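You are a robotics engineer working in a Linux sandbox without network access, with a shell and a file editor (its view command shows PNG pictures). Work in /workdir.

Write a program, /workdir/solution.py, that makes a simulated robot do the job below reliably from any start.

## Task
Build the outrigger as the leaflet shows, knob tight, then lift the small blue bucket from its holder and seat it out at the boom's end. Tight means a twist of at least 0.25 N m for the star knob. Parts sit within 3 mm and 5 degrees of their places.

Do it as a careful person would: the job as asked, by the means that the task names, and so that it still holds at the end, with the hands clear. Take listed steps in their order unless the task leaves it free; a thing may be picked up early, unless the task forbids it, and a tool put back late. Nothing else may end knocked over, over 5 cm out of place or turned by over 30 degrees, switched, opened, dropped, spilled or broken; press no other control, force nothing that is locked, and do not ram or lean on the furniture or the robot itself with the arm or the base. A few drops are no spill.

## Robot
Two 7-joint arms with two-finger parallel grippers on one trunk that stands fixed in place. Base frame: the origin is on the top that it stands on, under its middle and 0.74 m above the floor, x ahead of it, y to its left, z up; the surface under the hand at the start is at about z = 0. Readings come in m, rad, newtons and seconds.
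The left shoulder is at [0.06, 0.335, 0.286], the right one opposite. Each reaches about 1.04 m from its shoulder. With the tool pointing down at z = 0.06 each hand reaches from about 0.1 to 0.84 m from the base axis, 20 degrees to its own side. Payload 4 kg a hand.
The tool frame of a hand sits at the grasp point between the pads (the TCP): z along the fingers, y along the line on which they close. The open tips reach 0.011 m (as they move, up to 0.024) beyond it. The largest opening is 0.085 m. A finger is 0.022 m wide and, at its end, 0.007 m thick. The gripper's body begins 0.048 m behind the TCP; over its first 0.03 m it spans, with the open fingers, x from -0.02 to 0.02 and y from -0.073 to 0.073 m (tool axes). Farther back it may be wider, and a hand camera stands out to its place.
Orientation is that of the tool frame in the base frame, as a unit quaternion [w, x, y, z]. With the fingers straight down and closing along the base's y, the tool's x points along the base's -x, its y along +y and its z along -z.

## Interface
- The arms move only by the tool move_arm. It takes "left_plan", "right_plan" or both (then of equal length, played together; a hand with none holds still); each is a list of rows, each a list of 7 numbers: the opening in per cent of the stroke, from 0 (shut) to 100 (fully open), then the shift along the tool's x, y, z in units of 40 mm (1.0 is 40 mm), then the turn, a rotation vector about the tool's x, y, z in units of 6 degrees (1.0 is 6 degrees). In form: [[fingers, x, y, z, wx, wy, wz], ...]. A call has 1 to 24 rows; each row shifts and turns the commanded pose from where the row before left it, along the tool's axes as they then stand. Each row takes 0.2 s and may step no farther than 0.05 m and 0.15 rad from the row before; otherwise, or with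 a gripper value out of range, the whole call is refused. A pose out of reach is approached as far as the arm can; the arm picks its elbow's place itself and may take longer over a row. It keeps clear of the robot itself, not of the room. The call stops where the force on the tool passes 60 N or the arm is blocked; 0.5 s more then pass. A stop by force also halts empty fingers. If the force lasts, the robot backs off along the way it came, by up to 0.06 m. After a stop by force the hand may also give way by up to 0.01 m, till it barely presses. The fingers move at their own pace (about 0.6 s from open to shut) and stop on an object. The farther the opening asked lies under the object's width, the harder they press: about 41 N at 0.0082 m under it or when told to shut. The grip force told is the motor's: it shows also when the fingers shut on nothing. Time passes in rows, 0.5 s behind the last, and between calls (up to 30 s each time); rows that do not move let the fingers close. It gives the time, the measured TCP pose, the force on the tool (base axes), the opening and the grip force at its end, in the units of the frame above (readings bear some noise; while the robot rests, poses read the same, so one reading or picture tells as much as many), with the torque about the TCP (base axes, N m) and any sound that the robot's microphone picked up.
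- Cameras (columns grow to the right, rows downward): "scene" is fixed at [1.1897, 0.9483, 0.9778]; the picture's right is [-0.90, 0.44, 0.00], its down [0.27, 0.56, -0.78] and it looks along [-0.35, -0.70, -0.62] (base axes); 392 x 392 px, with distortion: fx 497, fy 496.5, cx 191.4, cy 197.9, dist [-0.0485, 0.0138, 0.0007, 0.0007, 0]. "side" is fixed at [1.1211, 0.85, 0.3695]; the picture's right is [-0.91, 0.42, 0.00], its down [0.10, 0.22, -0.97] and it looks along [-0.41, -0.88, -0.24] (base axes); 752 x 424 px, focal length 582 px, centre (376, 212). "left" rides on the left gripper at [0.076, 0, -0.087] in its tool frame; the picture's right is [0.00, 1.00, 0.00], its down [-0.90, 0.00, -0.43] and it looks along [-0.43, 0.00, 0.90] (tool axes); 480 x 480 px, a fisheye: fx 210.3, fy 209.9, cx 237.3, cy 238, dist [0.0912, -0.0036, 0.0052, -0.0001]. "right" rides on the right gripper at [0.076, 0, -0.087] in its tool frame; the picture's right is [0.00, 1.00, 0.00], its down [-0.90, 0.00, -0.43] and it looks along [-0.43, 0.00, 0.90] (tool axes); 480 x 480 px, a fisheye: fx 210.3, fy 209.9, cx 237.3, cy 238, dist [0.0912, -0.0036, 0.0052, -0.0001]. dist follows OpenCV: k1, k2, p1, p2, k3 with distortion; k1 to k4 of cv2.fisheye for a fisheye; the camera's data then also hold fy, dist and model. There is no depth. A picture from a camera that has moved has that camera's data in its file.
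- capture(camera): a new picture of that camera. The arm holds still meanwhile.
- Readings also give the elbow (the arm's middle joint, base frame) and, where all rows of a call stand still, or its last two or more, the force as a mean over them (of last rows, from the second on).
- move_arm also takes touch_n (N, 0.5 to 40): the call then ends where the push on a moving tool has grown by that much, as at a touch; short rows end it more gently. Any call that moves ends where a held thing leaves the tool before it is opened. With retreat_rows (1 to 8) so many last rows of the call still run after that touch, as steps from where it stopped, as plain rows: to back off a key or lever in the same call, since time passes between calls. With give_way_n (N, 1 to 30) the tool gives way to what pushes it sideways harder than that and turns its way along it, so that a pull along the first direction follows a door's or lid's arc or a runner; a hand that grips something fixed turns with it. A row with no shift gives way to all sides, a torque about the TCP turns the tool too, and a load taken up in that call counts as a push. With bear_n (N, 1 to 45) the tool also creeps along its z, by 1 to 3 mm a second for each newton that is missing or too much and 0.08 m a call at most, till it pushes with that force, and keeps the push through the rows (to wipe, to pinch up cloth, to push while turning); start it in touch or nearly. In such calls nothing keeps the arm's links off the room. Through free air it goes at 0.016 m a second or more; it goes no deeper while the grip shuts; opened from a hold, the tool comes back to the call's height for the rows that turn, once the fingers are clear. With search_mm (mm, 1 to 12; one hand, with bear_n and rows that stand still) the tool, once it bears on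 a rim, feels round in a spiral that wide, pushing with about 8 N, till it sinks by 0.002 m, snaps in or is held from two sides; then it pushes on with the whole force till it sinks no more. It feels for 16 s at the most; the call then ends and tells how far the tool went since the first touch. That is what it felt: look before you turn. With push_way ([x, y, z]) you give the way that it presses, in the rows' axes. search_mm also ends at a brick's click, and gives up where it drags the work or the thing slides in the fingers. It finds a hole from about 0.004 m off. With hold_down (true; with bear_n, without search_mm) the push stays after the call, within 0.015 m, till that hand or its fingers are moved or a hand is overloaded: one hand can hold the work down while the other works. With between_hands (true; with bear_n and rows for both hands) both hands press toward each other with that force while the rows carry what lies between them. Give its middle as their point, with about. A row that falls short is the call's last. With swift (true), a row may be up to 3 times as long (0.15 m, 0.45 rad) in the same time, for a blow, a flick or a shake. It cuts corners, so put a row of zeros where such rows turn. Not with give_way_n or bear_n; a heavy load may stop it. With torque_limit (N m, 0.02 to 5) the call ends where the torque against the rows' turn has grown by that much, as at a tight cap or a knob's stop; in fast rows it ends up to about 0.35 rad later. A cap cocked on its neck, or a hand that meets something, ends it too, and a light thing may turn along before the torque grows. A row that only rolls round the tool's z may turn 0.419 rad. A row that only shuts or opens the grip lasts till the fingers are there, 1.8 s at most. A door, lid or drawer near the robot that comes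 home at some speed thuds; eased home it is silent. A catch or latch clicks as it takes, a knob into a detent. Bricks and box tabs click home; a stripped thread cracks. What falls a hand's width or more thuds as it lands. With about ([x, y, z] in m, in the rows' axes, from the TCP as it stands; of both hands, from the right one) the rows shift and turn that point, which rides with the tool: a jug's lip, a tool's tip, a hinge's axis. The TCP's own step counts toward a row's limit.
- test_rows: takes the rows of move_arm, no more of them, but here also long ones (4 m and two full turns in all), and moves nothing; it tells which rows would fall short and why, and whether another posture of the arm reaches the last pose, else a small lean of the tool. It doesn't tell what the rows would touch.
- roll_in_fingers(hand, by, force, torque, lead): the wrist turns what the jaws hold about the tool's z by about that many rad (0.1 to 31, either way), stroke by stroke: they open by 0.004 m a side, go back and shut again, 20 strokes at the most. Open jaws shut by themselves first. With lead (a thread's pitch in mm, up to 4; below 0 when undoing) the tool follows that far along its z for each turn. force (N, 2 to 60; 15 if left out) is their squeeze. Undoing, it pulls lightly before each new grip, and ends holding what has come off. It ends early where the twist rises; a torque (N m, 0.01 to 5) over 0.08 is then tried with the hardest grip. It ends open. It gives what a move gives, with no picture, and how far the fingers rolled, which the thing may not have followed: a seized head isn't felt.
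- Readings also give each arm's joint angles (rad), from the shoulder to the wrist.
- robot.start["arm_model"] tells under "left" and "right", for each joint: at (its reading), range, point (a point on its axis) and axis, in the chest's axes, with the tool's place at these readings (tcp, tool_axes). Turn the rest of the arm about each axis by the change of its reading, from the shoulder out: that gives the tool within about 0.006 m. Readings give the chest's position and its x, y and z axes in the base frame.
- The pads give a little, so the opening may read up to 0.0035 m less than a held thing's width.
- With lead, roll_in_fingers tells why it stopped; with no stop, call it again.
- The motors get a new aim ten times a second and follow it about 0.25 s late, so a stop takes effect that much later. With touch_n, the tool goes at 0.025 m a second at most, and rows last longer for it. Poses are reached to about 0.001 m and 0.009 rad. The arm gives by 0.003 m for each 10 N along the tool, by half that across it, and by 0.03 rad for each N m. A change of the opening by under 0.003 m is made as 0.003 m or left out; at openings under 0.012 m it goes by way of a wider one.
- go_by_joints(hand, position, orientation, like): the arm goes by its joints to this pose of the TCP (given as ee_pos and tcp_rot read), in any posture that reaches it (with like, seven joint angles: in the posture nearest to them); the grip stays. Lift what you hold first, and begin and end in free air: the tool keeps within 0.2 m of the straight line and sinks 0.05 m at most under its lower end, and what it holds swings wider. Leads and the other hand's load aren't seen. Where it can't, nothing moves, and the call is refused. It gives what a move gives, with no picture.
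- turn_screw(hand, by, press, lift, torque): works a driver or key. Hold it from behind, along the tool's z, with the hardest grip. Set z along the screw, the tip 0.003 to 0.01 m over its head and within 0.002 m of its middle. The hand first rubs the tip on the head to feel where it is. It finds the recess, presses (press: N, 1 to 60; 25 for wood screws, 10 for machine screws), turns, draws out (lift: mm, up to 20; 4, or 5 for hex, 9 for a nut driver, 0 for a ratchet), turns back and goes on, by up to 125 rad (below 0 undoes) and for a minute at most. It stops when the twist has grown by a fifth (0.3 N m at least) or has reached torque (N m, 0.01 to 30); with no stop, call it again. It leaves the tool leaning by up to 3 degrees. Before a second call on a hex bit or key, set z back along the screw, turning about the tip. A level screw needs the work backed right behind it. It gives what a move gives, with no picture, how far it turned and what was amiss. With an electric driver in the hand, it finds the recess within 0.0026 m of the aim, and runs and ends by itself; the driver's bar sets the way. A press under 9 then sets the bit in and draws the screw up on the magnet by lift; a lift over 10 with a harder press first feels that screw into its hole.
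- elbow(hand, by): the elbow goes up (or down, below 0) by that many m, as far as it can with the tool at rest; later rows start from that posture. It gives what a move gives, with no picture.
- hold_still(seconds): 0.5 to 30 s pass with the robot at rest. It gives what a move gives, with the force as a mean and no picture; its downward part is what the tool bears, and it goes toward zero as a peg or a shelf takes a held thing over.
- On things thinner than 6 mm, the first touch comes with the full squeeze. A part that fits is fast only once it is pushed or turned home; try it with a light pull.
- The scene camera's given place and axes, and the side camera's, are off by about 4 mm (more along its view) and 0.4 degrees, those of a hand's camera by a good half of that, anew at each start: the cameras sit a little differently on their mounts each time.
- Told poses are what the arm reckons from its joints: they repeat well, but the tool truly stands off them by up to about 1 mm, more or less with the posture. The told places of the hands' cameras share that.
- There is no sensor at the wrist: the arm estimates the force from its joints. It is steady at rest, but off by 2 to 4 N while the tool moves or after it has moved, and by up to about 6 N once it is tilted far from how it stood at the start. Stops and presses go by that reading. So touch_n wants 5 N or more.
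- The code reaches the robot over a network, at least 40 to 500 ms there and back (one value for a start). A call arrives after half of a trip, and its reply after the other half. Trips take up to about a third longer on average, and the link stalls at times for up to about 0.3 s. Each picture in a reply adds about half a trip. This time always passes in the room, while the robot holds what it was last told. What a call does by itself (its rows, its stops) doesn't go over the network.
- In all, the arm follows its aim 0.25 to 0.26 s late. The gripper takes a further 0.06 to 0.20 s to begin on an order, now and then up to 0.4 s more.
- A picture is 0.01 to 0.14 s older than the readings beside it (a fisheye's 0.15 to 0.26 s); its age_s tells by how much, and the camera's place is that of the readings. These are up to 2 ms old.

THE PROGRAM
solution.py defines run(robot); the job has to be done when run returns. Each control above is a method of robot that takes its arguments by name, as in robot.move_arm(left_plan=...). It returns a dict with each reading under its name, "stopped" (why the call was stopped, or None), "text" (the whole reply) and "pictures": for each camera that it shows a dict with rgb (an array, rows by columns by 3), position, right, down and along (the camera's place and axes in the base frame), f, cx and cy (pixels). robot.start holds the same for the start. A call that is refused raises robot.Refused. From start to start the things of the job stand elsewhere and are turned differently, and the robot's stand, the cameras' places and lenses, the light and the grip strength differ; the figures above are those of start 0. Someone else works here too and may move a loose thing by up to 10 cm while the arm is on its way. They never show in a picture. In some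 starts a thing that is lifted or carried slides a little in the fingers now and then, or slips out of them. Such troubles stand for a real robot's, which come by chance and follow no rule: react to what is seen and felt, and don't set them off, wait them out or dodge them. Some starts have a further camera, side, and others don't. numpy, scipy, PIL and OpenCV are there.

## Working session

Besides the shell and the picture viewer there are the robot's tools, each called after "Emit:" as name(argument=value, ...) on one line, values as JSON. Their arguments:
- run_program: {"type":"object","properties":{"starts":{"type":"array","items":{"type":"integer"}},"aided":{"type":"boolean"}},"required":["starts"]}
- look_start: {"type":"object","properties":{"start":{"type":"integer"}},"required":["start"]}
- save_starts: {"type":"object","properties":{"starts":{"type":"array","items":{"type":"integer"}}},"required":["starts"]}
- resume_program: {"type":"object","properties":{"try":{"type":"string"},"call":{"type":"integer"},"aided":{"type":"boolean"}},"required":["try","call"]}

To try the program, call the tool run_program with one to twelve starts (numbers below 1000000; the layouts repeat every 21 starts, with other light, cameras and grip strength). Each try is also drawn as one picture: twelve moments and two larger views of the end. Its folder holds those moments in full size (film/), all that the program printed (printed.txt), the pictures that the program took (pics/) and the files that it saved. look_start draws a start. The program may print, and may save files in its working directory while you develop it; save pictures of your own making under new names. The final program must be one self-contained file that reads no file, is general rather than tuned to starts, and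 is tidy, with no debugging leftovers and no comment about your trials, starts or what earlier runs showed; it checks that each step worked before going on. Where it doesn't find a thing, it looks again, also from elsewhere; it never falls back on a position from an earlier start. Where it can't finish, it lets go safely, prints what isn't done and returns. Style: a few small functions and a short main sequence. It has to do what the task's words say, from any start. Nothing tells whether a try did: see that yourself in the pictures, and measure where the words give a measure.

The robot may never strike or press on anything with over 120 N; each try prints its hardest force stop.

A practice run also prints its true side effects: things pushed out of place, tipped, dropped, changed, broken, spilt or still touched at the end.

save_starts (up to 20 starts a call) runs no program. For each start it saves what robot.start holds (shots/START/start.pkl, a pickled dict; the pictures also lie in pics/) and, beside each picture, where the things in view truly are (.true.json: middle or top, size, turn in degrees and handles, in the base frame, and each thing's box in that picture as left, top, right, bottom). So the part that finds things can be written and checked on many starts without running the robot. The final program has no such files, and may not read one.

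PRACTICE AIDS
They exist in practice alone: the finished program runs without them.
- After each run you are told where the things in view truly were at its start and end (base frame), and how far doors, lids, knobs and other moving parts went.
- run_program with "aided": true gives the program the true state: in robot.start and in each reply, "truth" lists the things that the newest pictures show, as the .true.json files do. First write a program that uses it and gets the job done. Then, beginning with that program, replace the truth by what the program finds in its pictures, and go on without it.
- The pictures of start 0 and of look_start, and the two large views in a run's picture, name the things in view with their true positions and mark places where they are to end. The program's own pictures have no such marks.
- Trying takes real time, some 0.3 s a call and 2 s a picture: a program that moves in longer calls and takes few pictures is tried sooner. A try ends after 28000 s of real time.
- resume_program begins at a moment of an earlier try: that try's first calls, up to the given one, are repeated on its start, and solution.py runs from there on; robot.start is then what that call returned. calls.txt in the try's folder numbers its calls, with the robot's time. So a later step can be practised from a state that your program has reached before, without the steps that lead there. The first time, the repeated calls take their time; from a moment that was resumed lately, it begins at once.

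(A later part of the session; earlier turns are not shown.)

```bash
cd /workdir && cat src/a_geom.py src/b_shapes.py src/c_view.py
```

```text
import collections
import contextlib
import copy
import functools
import itertools

import cv2
import numpy as np
from scipy.spatial.transform import Rotation

UP = np.array([0.0, 0.0, 1.0])
RANDOM = np.random.default_rng(0)
inv = np.linalg.inv


class Trouble(Exception):
    """A step did not go as it should."""


# ---------------------------------------------------------------- poses

def rigid(place, turn):
    pose = np.zeros((*place.shape[:-1], 4, 4))
    pose[..., :3, :3], pose[..., :3, 3], pose[..., 3, 3] = turn.as_matrix(), place, 1
    return pose


def frame(x=0.0, y=0.0, z=0.0, yaw=0.0, pitch=0.0, roll=0.0):
    """A 4x4 pose from a place (m) and turns about z, y and x (degrees), or a stack of poses from arrays of these."""
    values = np.stack(np.broadcast_arrays(x, y, z, yaw, pitch, roll), -1)
    return rigid(values[..., :3], Rotation.from_euler("ZYX", values[..., 3:], degrees=True))


def nudge(step):
    """A pose from a shift and a rotation vector."""
    return rigid(step[..., :3], Rotation.from_rotvec(step[..., 3:]))


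def difference(a, b):
    """The shift and rotation vector that lead from pose a to pose b, in a's axes."""
    step = inv(a) @ b
    return np.concatenate([step[..., :3, 3], Rotation.from_matrix(step[..., :3, :3]).as_rotvec()], -1)


def apply(pose, points):
    """The points moved by a pose, or by each of a stack of poses."""
    return points @ np.swapaxes(pose[..., :3, :3], -1, -2) + (pose[:, None, :3, 3] if pose.ndim > 2 else pose[:3, 3])


def raised(pose, height):
    return frame(z=height) @ pose


def backed(pose, distance):
    """A pose of the tool drawn back upward, or along its fingers or pads if these lean much."""
    across, along = pose[:3, 1], pose[:3, 2]
    way = -along if along[2] > -0.68 else unit(UP - across * across[2] * (abs(across[2]) > 0.25))
    return frame(*distance * way) @ pose


def length(vectors):
    return np.linalg.norm(vectors, axis=-1)


def unit(vectors):
    return vectors / (length(vectors)[..., None] + 1e-12)


def heading(vectors):
    return np.degrees(np.arctan2(vectors[..., 1], vectors[..., 0]))


def apart(a, b):
    return length(a[..., :3, 3] - b[..., :3, 3])


def turns(count):
    return frame(yaw=np.arange(count) * 360 / count)


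DOWN = frame(roll=180)
# ---------------------------------------------------------------- shapes

def polygon(corners, z, step=0.003):
    """Points all round a polygon at height z."""
    corners = np.array(corners, float)[:, :2]
    sides = [np.linspace(a, b, max(1, round(length(b - a) / step)), endpoint=False)
             for a, b in zip(corners, np.roll(corners, -1, 0)) if length(b - a) > 1e-6]
    return np.insert(np.vstack(sides), 2, z, axis=1)


def circle(x, y, radius, z, count=24):
    angle = np.arange(count) * 2 * np.pi / count
    return np.c_[x + radius * np.cos(angle), y + radius * np.sin(angle), np.full(count, z)]


def block(x, y, long, wide, foot, top, radius=0.0):
    """An upright box with rounded corners: its middle, the half sizes of its core, and the radius."""
    return np.array([x, y, (foot + top) / 2, long / 2 - radius, wide / 2 - radius, (top - foot) / 2, radius])


def post(x, y, radius, foot, top):
    return block(x, y, 2 * radius, 2 * radius, foot, top, radius)


def rims(solid, margin=0.0, step=0.003):
    """Points round the top and round the foot of a block."""
    x, y, z, a, b, c, radius = solid
    arcs = [circle(x + u * a, y + v * b, radius + margin, 0)[np.arange(6 * k, 6 * k + 7) % 24]
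            for k, (u, v) in enumerate([(1, 1), (-1, 1), (-1, -1), (1, -1)])]
    return polygon(np.vstack(arcs), z + c, step), polygon(np.vstack(arcs), z - c, step)


def gaps(points, solids):
    """How far points (their last axis but one runs over the solids) lie from blocks."""
    x, y, z = np.moveaxis(np.maximum(abs(points - solids[:, :3]) - solids[:, 3:6], 0), -1, 0)
    return np.hypot(np.maximum(np.hypot(x, y) - solids[:, 6], 0), z)


def segments(loop):
    return np.stack([loop, np.roll(loop, -1, 0)], 1)


def face(loop, eye):
    """The outline of a flat face, as short segments, if the eye is on the side from which it runs anticlockwise."""
    return segments(loop)[:len(loop) * (np.cross(loop, np.roll(loop, -1, 0)).sum(0) @ (eye - loop[0]) > 0)]


def silhouette(top, bottom, eye):
    """The outline of a solid with these two rims, as short segments."""
    facing = (np.cross(bottom - top, np.roll(top, -1, 0) - top) * (eye - top)).sum(1) > 0
    above, below = eye[2] > top[0, 2], eye[2] < bottom[0, 2]
    lines = [segments(top)[facing != above][:, ::1 if above else -1],
             segments(bottom)[facing != below][:, ::-1 if below else 1]]
    for k in np.flatnonzero(facing != np.roll(facing, 1)):
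        side = segments(np.linspace(top[k], bottom[k], int(length(top[k] - bottom[k]) / 0.003) + 2))[:-1]
        lines.append(side if facing[k] else side[:, ::-1])
    return np.vstack(lines)


class Shape:
    """A rigid thing: the blocks that it fills, and the edges that show in pictures.

    Each edge is a flat loop or a pair of rims, with a tint: the mix of red, green, blue and redness
    that is larger inside it than outside (all zero: any change of colour counts)."""

    def __init__(self, solids, edges=()):
        self.solids, self.edges = np.array(solids), edges
        self.hulls = [np.vstack(rims(solid, step=0.012)) for solid in solids]
        self.skin = np.unique(np.vstack(self.hulls).round(3), axis=0)
        self.radius = length(self.skin[:, :2]).max()

    def outline(self, eye):
        lines = [silhouette(*edge, eye) if isinstance(edge, tuple) else face(edge, eye) for edge, _ in self.edges]
        return np.vstack(lines), np.repeat([tint for _, tint in self.edges], [len(line) for line in lines], 0)


class Moved:
    """A shape's outline as it lies in another frame, such as that of the tool that holds it."""

    def __init__(self, shape, pose):
        self.shape, self.pose = shape, pose

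    def outline(self, eye):
        lines, tint = self.shape.outline(apply(inv(self.pose), eye))
        return apply(self.pose, lines.reshape(-1, 3)).reshape(-1, 2, 3), tint


ANY, DARK, PALE = (0, 0, 0, 0), (-0.7, -0.5, -0.3, 0), (0, 0.4, 0.9, 0)
RED, ORANGE, YELLOW, BLUE = (0, 0, 0, 100), (1.2, -1.2, 0, 0), (0.5, 0.5, -1, 0), (-0.8, 0, 0.8, 0)
PLATE, LABEL = block(0, 0, 0.219, 0.083, 0, 0.012), block(0.02, -0.0305, 0.07, 0.0155, 0, 0.012)
RISER, BOOM = block(0, 0, 0.19, 0.036, 0, 0.032), block(0, 0, 0.31, 0.034, 0, 0.012)
STRIP, SLEEVE = block(0, 0, 0.2, 0.05, 0, 0.01), post(0, 0, 0.0079, 0, 0.058)
CROSS = [block(0, 0, 0.17, 0.024, 0, 0.014, 0.008), block(0, 0, 0.024, 0.17, 0, 0.014, 0.008), post(0, 0, 0.0275, 0, 0.014)]
PINS = circle(0, 0, 0.0742, 0.014, 4)
# The bucket's hanging handle is the first half of this ring, a point for each degree.
HANDLE = apply(frame(z=0.12, yaw=1.5, roll=25), circle(0, 0, 1, 0, 360) * (0.086, -0.094, 0))


def faces(solid, tint):
    """The edges of a box's faces, its top and its underside first."""
    x, y, z, a, b, c, _ = solid
    sides = [(frame(roll=roll), (a, b, c)) for roll in (0, 180)] + [(frame(roll=roll), (a, c, b)) for roll in (90, -90)]
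    sides += [(frame(pitch=pitch), (c, b, a)) for pitch in (90, -90)]
    return [(apply(frame(x, y, z) @ turn, polygon([(u, v), (-u, v), (-u, -v), (u, -v)], w)), tint) for turn, (u, v, w) in sides]


def holes(xs, radius, depth):
    return [edge for x in xs for edge in [(circle(x, 0, radius, depth), DARK), (circle(x, 0, radius, 0)[::-1], DARK)]]


def make_shapes():
    """The things on the table, each with its origin in the middle of its underside."""
    lobes = circle(0, 0, 0.0173 + 0.0029 * abs(np.cos(np.arange(48) * np.pi / 8)) ** 3, 0.017, 48)
    arm = np.array([(24.7, -12, 0), (77, -12, 0), (82.7, -9.7, 0), (85, -4, 0), (85, 4, 0), (82.7, 9.7, 0), (77, 12, 0),
                    (24.7, 12, 0), (19.5, 19.5, 0)]) / 1000
    cross = np.vstack([apply(turn, arm) for turn in turns(4)])
    sheet = apply(frame(y=-0.0965, roll=60), polygon([(-0.21, 0), (0.21, 0), (0.21, 0.304), (-0.21, 0.304)], 0, 0.01))
    return {
        "plate": Shape([PLATE, post(-0.045, 0, 0.004, 0, 0.079), post(0.045, 0, 0.004, 0, 0.0595)],
                       [(rims(PLATE)[0], PALE), (rims(LABEL)[0], YELLOW)]),
        "riser": Shape([RISER], faces(RISER, ANY) + holes((-0.045, 0.045), 0.0045, 0.032)),
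        "boom": Shape([BOOM, block(0.135, 0, 0.016, 0.016, 0.012, 0.025)], faces(BOOM, ANY)[:2] + holes((-0.115, -0.025), 0.0045, 0.012)),
        "knob": Shape([post(0, 0, 0.02, 0, 0.018)], [((lobes, lobes - 0.012 * UP), RED)] + holes([0], 0.004, 0.018)),
        "cross": Shape(CROSS + [post(x, y, 0.003, 0.014, 0.048) for x, y, _ in PINS],
                       [((polygon(cross, 0.014), polygon(cross, 0)), ORANGE), *faces(block(0, 0, 0.0166, 0.0166, 0, 0.014), DARK)[:2]]),
        "sleeve": Shape([SLEEVE], [(rims(SLEEVE), DARK)] + holes([0], 0.0036, 0.058)),
        "bucket": Shape([post(0, 0, 0.064, 0, 0.05), post(0, 0, 0.071, 0.05, 0.095), post(0, 0, 0.08, 0.095, 0.136)]
                        + [post(x, y, 0.007, z - 0.006, z + 0.006) for x, y, z in HANDLE[:181:18]],
                        [((circle(0, 0, 0.079, 0.135, 96), circle(0, 0, 0.079, 0.131, 96)), BLUE)]),
        "holder": Shape([block(0, 0, 0.17, 0.17, 0, 0.014), post(0, 0, 0.07, 0, 0.059)]
                        + [post(x, y, 0.008, 0, 0.059) for radius in (0.078, 0.093) for x, y, _ in circle(0, 0, radius, 0, 8)[1::2]]),
        "strip": Shape([STRIP, block(0, 0, 0.16, 0.008, 0, 0.026)], [(rims(STRIP)[0], PALE)]),
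        # The leaflet's foot is drawn in a little: a finger may brush it to fetch what has slid against it.
        "leaflet": Shape([block(0, 0.004 + 0.26 * z, 0.42, 0.185 - 0.52 * z, z - 0.01, z + 0.01) for z in np.arange(14) * 0.02],
                         [(sheet, PALE)]),
        "lying sleeve": Shape([block(0, 0, 0.058, 0.0158, 0, 0.0158)]),
    }


SHAPES = make_shapes()

# Straight edges of the open gripper's outline in its own camera (tool frame, mm; one half).
JAW_EDGES = np.array([
    [11.0, -47.34, 7.73, 11.0, -41.44, 7.41], [8.67, -42.6, 11.21, -8.23, -42.6, 11.37],
    [-11.0, -42.6, 6.38, -11.0, -42.6, -21.16], [6.86, -55.95, -22.36, 6.96, -55.79, -2.42],
    [12.31, -69.54, -69.72, 12.02, -73.42, -41.86], [16.68, -30.34, -47.59, 16.6, -20.63, -58.92],
    [17.21, -28.14, -68.35, 17.19, -37.51, -57.35], [-11.43, -58.44, -64.63, -11.37, -61.61, -39.83],
    [10.5, -12.24, -48.26, 10.26, -6.99, -48.22], [8.05, -37.36, -73.95, 8.19, -31.24, -65.58]]) / 1000
CAMERA_MOUNT = frame(0.0757, 0, -0.0867, pitch=-25.48) @ frame(yaw=90)


class Jaws:
    def outline(self, eye):
        half = np.vstack([segments(np.linspace(edge[3:], edge[:3], 9))[:-1] for edge in JAW_EDGES])
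        lines = np.vstack([half, half[:, ::-1] * (1, -1, 1)])
        return lines, np.tile(DARK, (len(lines), 1))


def tip_reach(width):
    """How far the finger tips stand out beyond the TCP at this opening."""
    return np.sqrt(0.057 ** 2 - (width / 2 - 0.0056) ** 2) - 0.0325


@functools.cache
def gripper_pieces(width):
    """Points on the edges of the gripper's convex pieces at this opening, in the tool frame."""
    y, z = width / 2, tip_reach(width)
    sections = [(0.011, [(y, z), (y + 0.007, z), (y + 0.0135, z - 0.014), (y + 0.0135, z - 0.04), (y, z - 0.038)]),
                (0.0175, [(y, z - 0.049), (y + 0.006, z - 0.043), (y + 0.014, z - 0.049), (0.02, -0.085), (0.005, -0.085)]),
                (0.0125, [(y + 0.008, z - 0.04), (y + 0.035, z - 0.042), (0.064 + y / 4, -0.075), (0.03, -0.1)]),
                (0.02, [(0, -0.06), (0.016, -0.06), (0.045, -0.08), (0.045, -0.1), (0, -0.1)]),
                (0.011, [(0, -0.048), (0.0125, -0.048), (0.0125, -0.08), (0, -0.08)])]
    return [np.vstack([np.roll(polygon(corners, x, 0.009), 1, 1) for x in (-half, 0, half)]) * (1, side, 1)
            for half, corners in sections for side in (-1, 1)]
# ---------------------------------------------------------------- pictures

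# Colours as logarithms of green, red / green and blue / green, each less that of the table top.
TONES = [("table", 0, 0, 0), ("table", -0.55, 0.02, -0.02), ("table", 0.1, -0.08, 0.1), ("floor", 0, -0.17, 0.03),
         ("dark", -0.4, -0.25, 0.27), ("dark", -1.2, -0.1, 0.13), ("pale", 0.4, -0.25, 0.27), ("pale", 0.8, -0.22, 0.2),
         ("red", -0.7, 0.8, 0.18), ("red", -0.2, 0.4, 0.2), ("orange", 0.1, 0.38, -0.33), ("orange", -0.5, 0.5, -0.4),
         ("blue", 0, -0.8, 0.57), ("yellow", 0.55, -0.1, -0.55), ("wood", 0.52, -0.1, 0)]


def table_tone(tones):
    """The table top's tone: the reddest of the browns that are common in a picture."""
    browns = tones[(abs(tones - (4.5, 0.26, -0.3)) < (1.0, 0.17, 0.22)).all(1)]
    if len(browns) < 100:
        return np.array([4.5, 0.27, -0.3])
    tone = np.median(browns[browns[:, 1] >= np.percentile(browns[:, 1], 85)], 0)
    for _ in range(6):
        tone = np.average(browns, 0, np.exp(-length((browns - tone) / (0.6, 0.04, 0.06)) ** 2))
    return tone


def sample(image, pixels, how=cv2.INTER_LINEAR):
    return cv2.remap(image, (pixels if pixels.ndim > 2 else pixels[None]).astype(np.float32), None, how)


class View:
    """A picture with the pose of its camera and a mask of what is not hidden in it."""

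    def __init__(self, picture, pose=None):
        self.picture, self.pose, self.labels = picture, pose, None
        self.rgb = cv2.GaussianBlur(picture["rgb"].astype(np.float32), (0, 0), 0.6)
        if pose is None:
            self.pose = np.eye(4)
            self.pose[:3] = np.array([picture[key] for key in ("right", "down", "along", "position")]).T
        rows, columns = np.indices(self.rgb.shape[:2])
        lens = 258 if picture.get("model") == "fisheye" else np.inf
        self.clear = np.float32(np.hypot(columns - picture["cx"], rows - picture["cy"]) < lens)

    def pixels(self, points):
        picture = self.picture
        x, y, z = np.moveaxis(apply(inv(self.pose), points), -1, 0)
        off = np.hypot(x, y) + 1e-9
        angle = np.arctan2(off, z)
        k = picture.get("dist", np.zeros(4))
        if picture.get("model") == "fisheye":
            radius = angle * np.polyval([*k[::-1], 1], np.minimum(angle, 1.5) ** 2)
        else:
            slope = np.tan(np.minimum(angle, 0.9))
            radius = slope * np.polyval([k[1], k[0], 1], slope ** 2)
        return np.stack([picture["f"] * x / off * radius + picture["cx"] - 0.5,
                         picture.get("fy", picture["f"]) * y / off * radius + picture["cy"] - 0.5], -1)

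    def behind(self, hulls):
        """A copy in which convex bodies, given by points on their edges, are masked."""
        view = copy.copy(self)
        view.clear = self.clear.copy()
        for points in hulls:
            hull = cv2.convexHull(self.pixels(points).round().astype(np.int32))
            cv2.fillConvexPoly(view.clear, hull, 0)
            cv2.polylines(view.clear, [hull], True, 0, 2)
        return view

    def within(self, loop):
        """A copy in which all that lies outside a loop of points is masked."""
        view = copy.copy(self)
        view.clear = self.clear * cv2.fillPoly(0 * self.clear, [self.pixels(loop).round().astype(np.int32)], 1)
        return view

    def shows(self, colours):
        """An image that is 1 where the picture has one of these colours and -1 elsewhere."""
        if self.labels is None:
            red, green, blue = np.moveaxis(np.log(self.rgb + 2), -1, 0)
            tones = np.dstack([green, red - green, blue - green])
            tones -= table_tone(tones[self.clear > 0][::7])
            self.labels = np.argmin([((tones - np.float32(tone[1:])) ** 2) @ np.float32([0.09, 1, 1]) for tone in TONES], 0)
        return np.float32([1 if tone[0] in colours else -1 for tone in TONES])[self.labels]


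def edge_offsets(view, where, outward, tint, reach):
    """How many pixels outward of each point the picture's edge lies, and how clear it is (0 to 1)."""
    steps = np.arange(-reach - 1, reach + 1.1, 0.25)
    line = where[:, None] + steps[:, None] * outward[:, None]
    across = outward[:, None, ::-1] * (1, -1)
    rgb = abs(sum(sample(view.rgb, line + k * across, cv2.INTER_CUBIC) for k in (-1, 0, 1)) / 3)
    tinted = (np.dstack([rgb, np.log((rgb[..., 0] + 10) / (rgb[..., 1] + 10))]) * tint[:, None]).sum(2)
    light = rgb ** 2 / (2 * rgb.mean(1, keepdims=True) + 1)
    strength = np.where(tint.any(1)[:, None], tinted[:, :-4] - tinted[:, 4:], length(light[:, :-4] - light[:, 4:]))
    before, here, after = strength[:, :-2], strength[:, 1:-1], strength[:, 2:]
    peaks = np.where((here >= before) & (here > after), here, 0)
    best = np.arange(len(where)), np.argmax(np.minimum(peaks, 60) * np.exp(-(steps[3:-3] / reach) ** 2), 1)
    fine = 0.125 * (before - after)[best] / np.minimum((before - 2 * here + after)[best], -1e-3)
    return steps[3:-3][best[1]] + fine.clip(-0.25, 0.25), ((peaks[best] - 3) / 12).clip(0, 1)


def edge_rows(view, shape, pose, reach):
    """A row for each bit of a shape's outline in view: its offset, its clarity, its slopes by the pose."""
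    lines, tint = shape.outline(apply(inv(pose), view.pose[:3, 3]))
    ends = view.pixels(apply(pose, lines))
    shown = len(lines) and sample(view.clear, ends.mean(1))[0] > 0.99
    if not np.any(shown):
        return np.zeros((0, 8))
    lines, tint, ends = lines[shown], tint[shown], ends[shown]
    where, outward = ends.mean(1), unit(ends[:, 1] - ends[:, 0])[:, ::-1] * (-1, 1)
    moved = [view.pixels(apply(pose @ nudge(1e-5 * axis), lines)).mean(1) for axis in np.eye(6)]
    return np.column_stack([*edge_offsets(view, where, outward, tint, reach), ((moved - where) * outward).sum(2).T / 1e-5])


def fit(views, shape, pose, spread, reaches=(6, 4, 2.5, 1.5)):
    """Lays a shape's edges on those of pictures, from a pose known to within spread (m, rad).

    A seventh unknown takes up the part of a pixel by which blur swells or shrinks the whole outline.
    Gives the pose and the share of the outline in view that was found there."""
    step, spread = np.zeros(7), np.array([*spread, 0.4])
    for reach in reaches:
        rows = np.vstack([np.zeros((0, 8))] + [edge_rows(view, shape, pose @ nudge(step[:6]), reach) for view in views])
        if len(rows) < 15:
            return pose, 0.0
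        offset, clarity, slopes, change = rows[:, 0] - step[6], rows[:, 1], np.c_[rows[:, 2:], np.ones(len(rows))], np.zeros(7)
        for tolerance in np.array([1, 0.5, 0.3, 0.2, 0.2]) * reach:
            weight = 4 * clarity / (1 + ((offset - slopes @ change) / tolerance) ** 2)
            change = np.linalg.solve(slopes.T @ (slopes * weight[:, None]) + np.diag(spread ** -2),
                                     slopes.T @ (weight * offset) - step / spread ** 2)
        step += change
    return pose @ nudge(step[:6]), np.mean((clarity > 0.1) & (abs(offset - slopes @ change) < 0.7))


def best_fit(views, shape, guesses, spread, **how):
    return max((fit(views, shape, guess, spread, **how) for guess in guesses), key=lambda found: found[1])


def camera_mount(picture):
    """Where a hand's camera truly sits in the tool frame, from the open jaws in its picture."""
    guesses = [inv(CAMERA_MOUNT @ frame(x, y, z)) for x in (-0.004, 0, 0.004) for y in (-0.004, 0, 0.004) for z in np.arange(-3, 4) * 0.004]
    tool, share = best_fit([View(picture, np.eye(4))], Jaws(), guesses, [0.003] * 6, reaches=(9, 6, 4, 2.5, 1.5))
    return inv(tool) if share > 0.5 else CAMERA_MOUNT
```

```bash
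cd /workdir && cat src/d_find.py src/e_arm.py
```

```text
# ---------------------------------------------------------------- finding things

CELL = 0.004
LYING = frame(-0.029, 0, 0.0079, pitch=90)
FLAT, FREE = (0.004, 0.004, 0.00005, 0.0002, 0.0002, 0.05), (0.01, 0.01, 0.01, 0.3, 0.3, 0.3)
# How things look from afar: their colours, the heights at which to slice them, the turns (degrees) to try.
LOOKS = {"plate": ("pale yellow", [0.0119], range(0, 180, 5)),
         "leaflet": ("pale", [0.001], range(0, 360, 4)),
         "bucket": ("blue", [0.1, 0.135], [0]),
         "strip": ("wood", [0.0099], range(0, 180, 5)),
         "cross": ("orange red", [0.01], range(0, 90, 6)),
         "knob": ("red", [0.012], [0]),
         "boom": ("pale dark", [0.01], range(0, 180, 3)),
         "riser": ("dark", [0.01, 0.028], range(0, 180, 5)),
         "sleeve": ("dark", [0.015, 0.03, 0.05], [0]),
         "lying sleeve": ("dark", [0.008], range(0, 180, 12))}

# What colours leave open: which way round a thing lies, how the knob's lobes stand, whether the bucket is in its holder.
GUESSES = {"boom": turns(2), "knob": turns(18)[:3], "bucket": [frame(z=0.014), frame()]}
# Coloured spots that tell how the bucket is turned: the handle, its hinges and the wall beside them.
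MARKS = [("pale", HANDLE[:181:3]), ("pale", HANDLE[[-1, 181]]), ("blue", HANDLE[[-4, 184]])]


class Thing:
    def __init__(self, name, pose, shape=None):
        self.name, self.pose, self.shape = name, pose, shape or SHAPES[name]
        self.seated = self.tumbled = False

    def hulls(self):
        return [apply(self.pose, hull) for hull in self.shape.hulls]

    def lies(self):
        return abs(self.pose[2, 2]) < 0.5 and not self.tumbled

    def attitude(self):
        """The pose, over the origin, in which the thing would rest on the side that is now most nearly down."""
        axis = abs(self.pose[2, :3]).argmax()
        pose = rigid(0 * UP, Rotation.align_vectors([UP], [self.pose[:3, axis] * np.sign(self.pose[2, axis])])[0]) @ self.pose
        middle = apply(pose, self.shape.solids[0, :3])
        return frame(-middle[0], -middle[1], -apply(pose, self.shape.skin)[:, 2].min()) @ pose

    def middle(self):
        return apply(self.pose, self.shape.solids[0, :3])

    def covers(self, point, margin=0.0):
        """Whether a point lies over or under the thing."""
        local = apply(inv(self.pose), point)
        return gaps(np.c_[np.tile(local[:2], (len(self.shape.solids), 1)), self.shape.solids[:, 2]], self.shape.solids).min() <= margin

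    def refit(self, views, spread=FLAT, guesses=(np.eye(4),), **how):
        """Corrects the place and the heading by the nearest pictures; gives the share of the outline that was found."""
        nearest, level = sorted(views, key=lambda view: apart(view.pose, self.pose))[:3], frame(*self.pose[:3, 3])
        outline = Moved(self.shape, inv(level) @ self.pose)
        level, share = best_fit(nearest, outline, [level @ guess for guess in guesses], spread, **how)
        self.pose = level @ outline.pose
        return share


def grid(centre, span):
    steps = CELL * np.arange(-round(span / CELL), round(span / CELL) + 1)
    return np.stack(np.meshgrid(centre[0] + steps, centre[1] + steps, [0.0], indexing="ij"), -1)[:, :, 0]


def evidence(views, points, colours):
    """From 1 to -1: whether the pictures show these colours at the points. Near pictures count more."""
    total, weights = 0 * points[..., 0], 1e4
    for view in views:
        pixels = view.pixels(points)
        weight = sample(view.clear, pixels) * (view.picture["f"] / length(points - view.pose[:3, 3])) ** 2
        total, weights = total + weight * sample(view.shows(colours), pixels), weights + weight
    return np.float32(total / weights)


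@functools.cache
def stencil(shape, z, yaw):
    """Weights that are positive inside a slice of a shape and negative just round it."""
    cells = apply(frame(z=z, yaw=-yaw), grid((0, 0), shape.radius + 0.02))
    gap = gaps(cells[:, :, None], shape.solids).min(2)
    inside, around = gap == 0, (gap > 0.004) & (gap < 0.016)
    return np.float32(inside / inside.sum() - around / around.sum()) / 2


def likely_places(views, name, centre, span):
    """The poses on the table where a thing's colours fit, the best first, each with a score up to 1."""
    colours, heights, yaws = LOOKS[name]
    cells = grid(centre, span)
    layers = [evidence(views, cells + z * UP, colours) for z in heights]
    scores = np.array([np.mean([cv2.filter2D(layer, -1, stencil(SHAPES[name], z, yaw), borderType=cv2.BORDER_CONSTANT)
                                for z, layer in zip(heights, layers)], 0) for yaw in yaws])
    best = scores.max(0)
    while best.max() > 0.2:
        cell = np.unravel_index(best.argmax(), best.shape)
        yield frame(*cells[cell], yaws[scores[:, cell[0], cell[1]].argmax()]), best[cell]
        best[length(cells - cells[cell]) < max(0.018, SHAPES[name].radius / 5)] = -1


def recognise(views, look, pose, known):
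    """The thing that shows at a likely place, standing on whatever is there, and how well it fits."""
    thing = Thing(look.split()[-1], pose @ LYING if look == "lying sleeve" else pose)
    if look == "leaflet":
        return thing, thing.refit(views, (0.02, 0.02, *FLAT[2:5], 0.1), turns(2), reaches=(16, 10, 6, 3, 2))
    floors = [other.shape.solids[0, 5] * 2 for other in known if other.name in ("plate", "strip") and other.covers(pose[:3, 3])]
    thing.pose = raised(thing.pose, max(floors, default=0))
    return thing, thing.refit(views, guesses=GUESSES.get(look, turns(1)))


def taken(point, things):
    """Whether a point lies in one of these things, the flat ones aside."""
    return any(gaps(apply(inv(thing.pose), point), thing.shape.solids).min() < 0.004
               for thing in things if thing.name not in ("plate", "strip", "holder"))


def candidates(views, name, centre, span, known):
    """(Score, thing) for all that looks like a thing of one kind round a centre, the best first."""
    found = []
    for look in [look for look in LOOKS if look.endswith(name)]:
        places = (place for place in likely_places(views, look, centre, span) if not taken(place[0][:3, 3], known))
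        for pose, score in itertools.islice(places, {"leaflet": 16, "sleeve": 10}.get(look, 6)):
            thing, share = recognise(views, look, pose, known)
            found.append((score * share, thing))
    return sorted(found, key=lambda pair: -pair[0])


def plate_in(views):
    """(Share of the outline found, plate) by its three best pictures, each fitted alone: the fixed cameras are some way off."""
    found = [(0.0, None)]
    for (pose, _), turn in itertools.product(itertools.islice(likely_places(views, "plate", (0.4, 0), 0.85), 8), turns(2)):
        fits = [(*fit([view], SHAPES["plate"], pose @ turn, FLAT), view) for view in views]
        fits = sorted(fits, key=lambda found: found[1])[-3:]
        nearest = min(fits, key=lambda found: apart(found[2].pose, pose))
        found.append((np.mean([share for _, share, _ in fits]), Thing("plate", nearest[0])))
    return max(found, key=lambda pair: pair[0])


def turn_to_handle(views, bucket):
    """Turns the bucket about its axis to where the pictures show its handle; what shows beside its mouth counts twice."""
    poses, beside = bucket.pose @ turns(360), [view.behind([apply(bucket.pose, circle(0, 0, 0.079, 0.135))]) for view in views]
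    scores = sum(evidence(views, apply(poses, points), colours).mean(1) for colours, points in MARKS)
    bucket.pose = poses[np.argmax(scores + evidence(beside, apply(poses, HANDLE[:181]), "pale").mean(1))]


# ---------------------------------------------------------------- finding a part that has fallen

@functools.cache
def surface(shape):
    """Points spread over a shape's surface, and the normals there."""
    def gap(points):
        return gaps(points[:, None], shape.solids).min(1)

    cloud = RANDOM.uniform(shape.skin.min(0) - 0.001, shape.skin.max(0) + 0.001, (40000, 3))
    points = cloud[abs(gap(cloud) - 0.0004) < 0.0004][:300]
    return points, unit(np.transpose([gap(points + 1e-4 * axis) - gap(points) for axis in np.eye(3)]))


def rough_poses(views, name, centre):
    """Poses of any attitude near a centre in which a part covers most of its colours: the ends of random uphill walks."""
    colours, (points, normals) = LOOKS[name][0], surface(SHAPES[name])
    images, levers = [view.shows(colours) * view.clear for view in views], np.sqrt(points.var(0).sum() - points.var(0))
    ceiling = 0.2 if name == "bucket" else 0.1

    def cover(poses):
        total, placed = 0, apply(poses, points)
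        for view, image in zip(views, images):
            rays = apply(inv(poses), view.pose[None, :3, 3]) - points
            total += (sample(image, view.pixels(placed)) * (rays * normals).sum(2).clip(0) / length(rays) ** 3).mean(1)
        return total * (placed[..., 2].mean(1) < ceiling) / (1 - 50 * placed[..., 2].min(1).clip(max=0))

    places = RANDOM.uniform((-0.2, -0.2, 0.005), (0.2, 0.2, ceiling), (30000, 3)) + centre * (1, 1, 0)
    places = places[np.argsort(-evidence(views, places, colours)[0])[:600]]
    poses = rigid(places, Rotation.random(len(places), random_state=RANDOM))
    scores = cover(poses)
    for stride in np.geomspace(0.02, 0.001, 200):
        steps = RANDOM.normal(0, stride, (len(poses), 6)) * RANDOM.integers(0, 2, (len(poses), 6))
        tried = poses @ nudge(steps / np.r_[1, 1, 1, levers])
        gains = cover(tried) - scores
        poses[gains > 0], scores = tried[gains > 0], scores + gains.clip(0)
        best = np.argsort(-scores)[:max(int(0.97 * len(poses)), 16)]
        poses, scores = poses[best], scores[best]
    return poses


def likelihood(views, thing):
    """What speaks for a pose besides its outline: its colours, resting on the table, not sunk into it, the right way up."""
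    skin, colours = apply(thing.pose, thing.shape.skin), evidence(views, apply(thing.pose, surface(thing.shape)[0]), LOOKS[thing.name][0])
    foot = np.float32(skin[skin[:, 2] < 0.004, :2])
    rests = len(foot) and cv2.pointPolygonTest(cv2.convexHull(foot), tuple(thing.middle()[:2]), True) > -0.003
    return 0.2 * colours.mean() + 0.05 * rests - 0.2 * (skin[:, 2].min() < -0.006) + 0.01 * thing.pose[2, 2]


def fallen(views, bare, guess):
    """(Share of the outline found, part) for the part that best fits pictures, near a guess and in whatever attitude.

    The bare pictures are the same ones with all masked that could be taken for the part."""
    def fitted(pose):
        pose, share = fit(views, shape, pose, FREE, reaches=(10, 6, 4, 2.5, 1.5))
        return share, Thing(name, pose)

    def best(found):
        return max(found, key=lambda pair: pair[0] + likelihood(views, pair[1]))

    name, shape, middle = guess.name, guess.shape, frame(*guess.shape.solids[0, :3])
    spins, found = GUESSES["knob"] if name == "knob" else turns(2), []
    _, first = best(fitted(pose @ spin) for pose in [guess.pose, *rough_poses(bare, name, guess.middle())] for spin in spins)
    for roll, spin in itertools.product(range(0, 360, 30), spins):
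        share, free = fitted(first.pose @ middle @ frame(roll=roll) @ spin @ inv(middle))
        level = Thing(name, frame(*free.middle()[:2]) @ free.attitude())
        free.tumbled, level.tumbled = free.pose[2, 2] < 0.999, level.pose[2, 2] < 0.5
        same = length(apply(free.pose, shape.skin) - apply(level.pose, shape.skin)).max() < 0.006
        found += [(share, free), (max(level.refit(views), share * same) + 0.05, level)]
    return best(found)
# ---------------------------------------------------------------- arms

UPPER, FORE, HAND, REACH, STROKE = 0.421, 0.314, 0.3095, 0.722, 0.085
ROW = np.r_[[0.04] * 3, [np.radians(6)] * 3]


def stepped(waypoints, to_pose, pace=1.0):
    """Poses a row apart that lead through waypoints, starting and ending gently."""
    fine = np.vstack([np.linspace(a, b, 12) for a, b in zip(waypoints, waypoints[1:])])
    steps = difference(to_pose(fine[:-1]), to_pose(fine[1:]))
    way = np.r_[0, np.cumsum(np.maximum(length(steps[:, :3]) / 0.035, length(steps[:, 3:]) / 0.11) / pace + 1e-9)]
    speeds = np.minimum(np.arange(1, np.ceil(way[-1]) + 3), 3)
    marks = np.cumsum(np.minimum(speeds, speeds[::-1]))
    return list(to_pose(np.transpose([np.interp(marks * way[-1] / marks[-1], way, column) for column in fine.T])))


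class Arm:
    """One arm: its readings, the pose that it was last told (aim), and what it holds."""

    def __init__(self, robot, side):
        self.robot, self.side, self.opening, self.load, self.shunned = robot, side, 100, None, []
        model = robot.start["arm_model"][side]
        self.shoulder = np.array([*model["point"][0][:2], robot.start["chest position"][2]])
        self.winding = np.sign(model["axis"][0][2])
        self.mount = camera_mount(robot.start["pictures"][side])
        self.read(robot.start)

    def read(self, reply):
        self.tool = self.aim = frame(*reply[self.side + "_ee_pos"])
        self.tool[:3, :3] = Rotation.from_quat(np.roll(reply[self.side + "_tcp_rot"], -1)).as_matrix()
        self.width, self.elbow, self.joints = (reply[f"{self.side}_{key}"] for key in ("gripper_width", "elbow", "joint angles"))
        self.stopped = reply["stopped"] or ""
        if self.load:
            self.load.pose = self.tool @ self.held

    def play(self, poses, **how):
        """Moves through poses and comes to rest, unless the robot stops on the way."""
        poses = poses + [poses[-1]] * 3
        for part in np.array_split(poses, -(-len(poses) // 24)):
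            rows = [[self.opening, *(difference(a, b) / ROW).tolist()] for a, b in zip([self.aim, *part], part)]
            self.read(self.robot.move_arm(**{self.side + "_plan": rows}, **how))
            miss = difference(self.tool, part[-1])
            if self.stopped or "bear_n" in how:
                return
            if "touch_n" in how or length(miss[:3]) < 0.001 and length(miss[3:]) < 0.0045:
                self.aim = part[-1]
            elif length(miss[:3]) > 0.008 or length(miss[3:]) > 0.03:
                raise Trouble(f"the {self.side} arm fell short")

    def slide(self, target, pace=0.4, **how):
        """Moves straight to a pose."""
        start = self.aim
        self.play(stepped([np.zeros(6), difference(start, target)], lambda step: start @ nudge(step), pace), **how)

    def grip(self, opening):
        self.opening = opening
        self.play([self.aim])

    def posture(self, pose):
        """A pose as the wrist's bearing and distance from the shoulder, the height, and the tool's twist and lean."""
        out = pose[:3, 3] - HAND * pose[:3, 2] - self.shoulder
        angles = Rotation.from_matrix((frame(yaw=-heading(out)) @ pose @ DOWN)[:3, :3]).as_euler("ZYX", degrees=True)
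        return np.array([heading(out), length(out[:2]), pose[2, 3], *angles])

    def posture_now(self):
        posture = self.posture(self.aim)
        posture[3] += 360 * round((self.winding * np.degrees(self.joints[6]) - posture[3]) / 360)
        return posture

    def pose(self, posture):
        bearing, radius, z, twist, pitch, roll = np.transpose(posture)
        pose = frame(*self.shoulder, bearing) @ frame(radius, 0, 0, twist, pitch, roll + 180) @ frame(z=HAND)
        pose[..., 2, 3] = z
        return pose

    def above(self, pose, rise):
        """The pose raised, with the wrist drawn in as far as that needs."""
        posture = self.posture(raised(pose, rise))
        height = self.links(pose)[2][2] + rise - self.shoulder[2]
        posture[1] = min(posture[1], np.sqrt(max((REACH - 0.001) ** 2 - height ** 2, 0)))
        return self.pose(posture)

    def links(self, pose):
        """Shoulder, raised elbow and wrist for a pose of the tool, or for a stack of them."""
        wrist = pose[..., :3, 3] - HAND * pose[..., :3, 2]
        span, way = length(wrist - self.shoulder)[..., None], unit(wrist - self.shoulder)
        along = np.minimum((span ** 2 + UPPER ** 2 - FORE ** 2) / (2 * span), UPPER)
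        rise = np.sqrt(np.maximum(UPPER ** 2 - along ** 2, 0)) * unit(UP - way * way[..., 2:])
        return self.shoulder, self.shoulder + along * way + rise, wrist

    def reaches(self, pose):
        shoulder, elbow, wrist = self.links(pose)
        span, straight = length(wrist - shoulder), np.sum(unit(wrist - elbow) * pose[..., :3, 2], -1)
        return (0.28 < span) & (span < REACH) & (length((wrist - shoulder)[..., :2]) > 0.2) & (straight > -0.35)

    def strain(self, pose):
        """How awkward poses are: stretched, folded, crowded, twisted, leaning, with a straight wrist, or tried in vain."""
        shoulder, elbow, wrist = self.links(pose)
        out, span = wrist - shoulder, length(wrist - shoulder)
        twist, outward = (heading(pose[..., :3, 0]) - heading(out) + 180) % 360 - 180, heading(out) * np.sign(shoulder[1])
        bend = np.sum(np.cross(unit(wrist - elbow), pose[..., :3, 2]) * unit(np.cross(UP, out)), -1)
        crowding = 0.21 - length((wrist - shoulder * (1, -1, 1))[..., :2])
        failures = sum((apart(pose, other) < 0.02) & (np.sum(pose[..., :3, :3] * other[:3, :3], (-1, -2)) > 2.9) for other in self.shunned)
        cost = (40 * np.max([span - 0.69, 0.35 - span, crowding, 0 * span], 0) + (twist / 150) ** 4 + 2 * (1 + pose[..., 2, 2])
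                + 8 * np.maximum(0.3 - bend, 0) + 0.6 * failures)
        possible = self.reaches(pose) & (pose[..., 2, 2] < -0.3) & (abs(twist) <= 150) & (-100 < outward) & (outward < 150)
        return np.where(possible, cost, np.inf)[()]

    def bulk(self, pose):
        """Balls (x, y, z, radius) that fill the arm's links, the hand's body and its camera."""
        shoulder, elbow, wrist = self.links(pose)
        links = np.vstack([np.linspace(shoulder, elbow, 8)[3:], np.linspace(elbow, wrist, 6)[1:]])
        hand = apply(pose, np.array([(0, 0, -z) for z in (0.125, 0.155, 0.185, 0.22, 0.26)] + [(0.072, 0, -0.1)]))
        return np.c_[np.vstack([links, hand]), [0.065] * 10 + [0.044] * 5 + [0.033]]

    def mirrored(self):
        """Whether the arm reaches backward over its shoulder, which leaves its first joint little room."""
        return abs(self.winding * np.degrees(self.joints[0]) - self.posture(self.tool)[0]) > 80

    def face_forward(self):
        bearing, _, _, twist, _, _ = self.winding * np.radians(self.posture_now())
        orientation = np.roll(Rotation.from_matrix(self.tool[:3, :3]).as_quat(), 1)
        self.read(self.robot.go_by_joints(hand=self.side, position=self.tool[:3, 3].tolist(), orientation=orientation.tolist(),
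                                          like=[bearing, 0.4, 0, 1.4, 0, 1.3, twist]))

    def raise_elbow(self):
        if self.elbow[2] < self.links(self.tool)[1][2] - 0.03:
            self.read(self.robot.elbow(hand=self.side, by=0.25))

    def look(self, picture=None):
        """What the hand's camera sees past the gripper."""
        picture = picture or self.robot.capture(camera=self.side)["pictures"][self.side]
        return View(picture, self.tool @ self.mount).behind([apply(self.tool, piece) for piece in gripper_pieces(self.width)])
```

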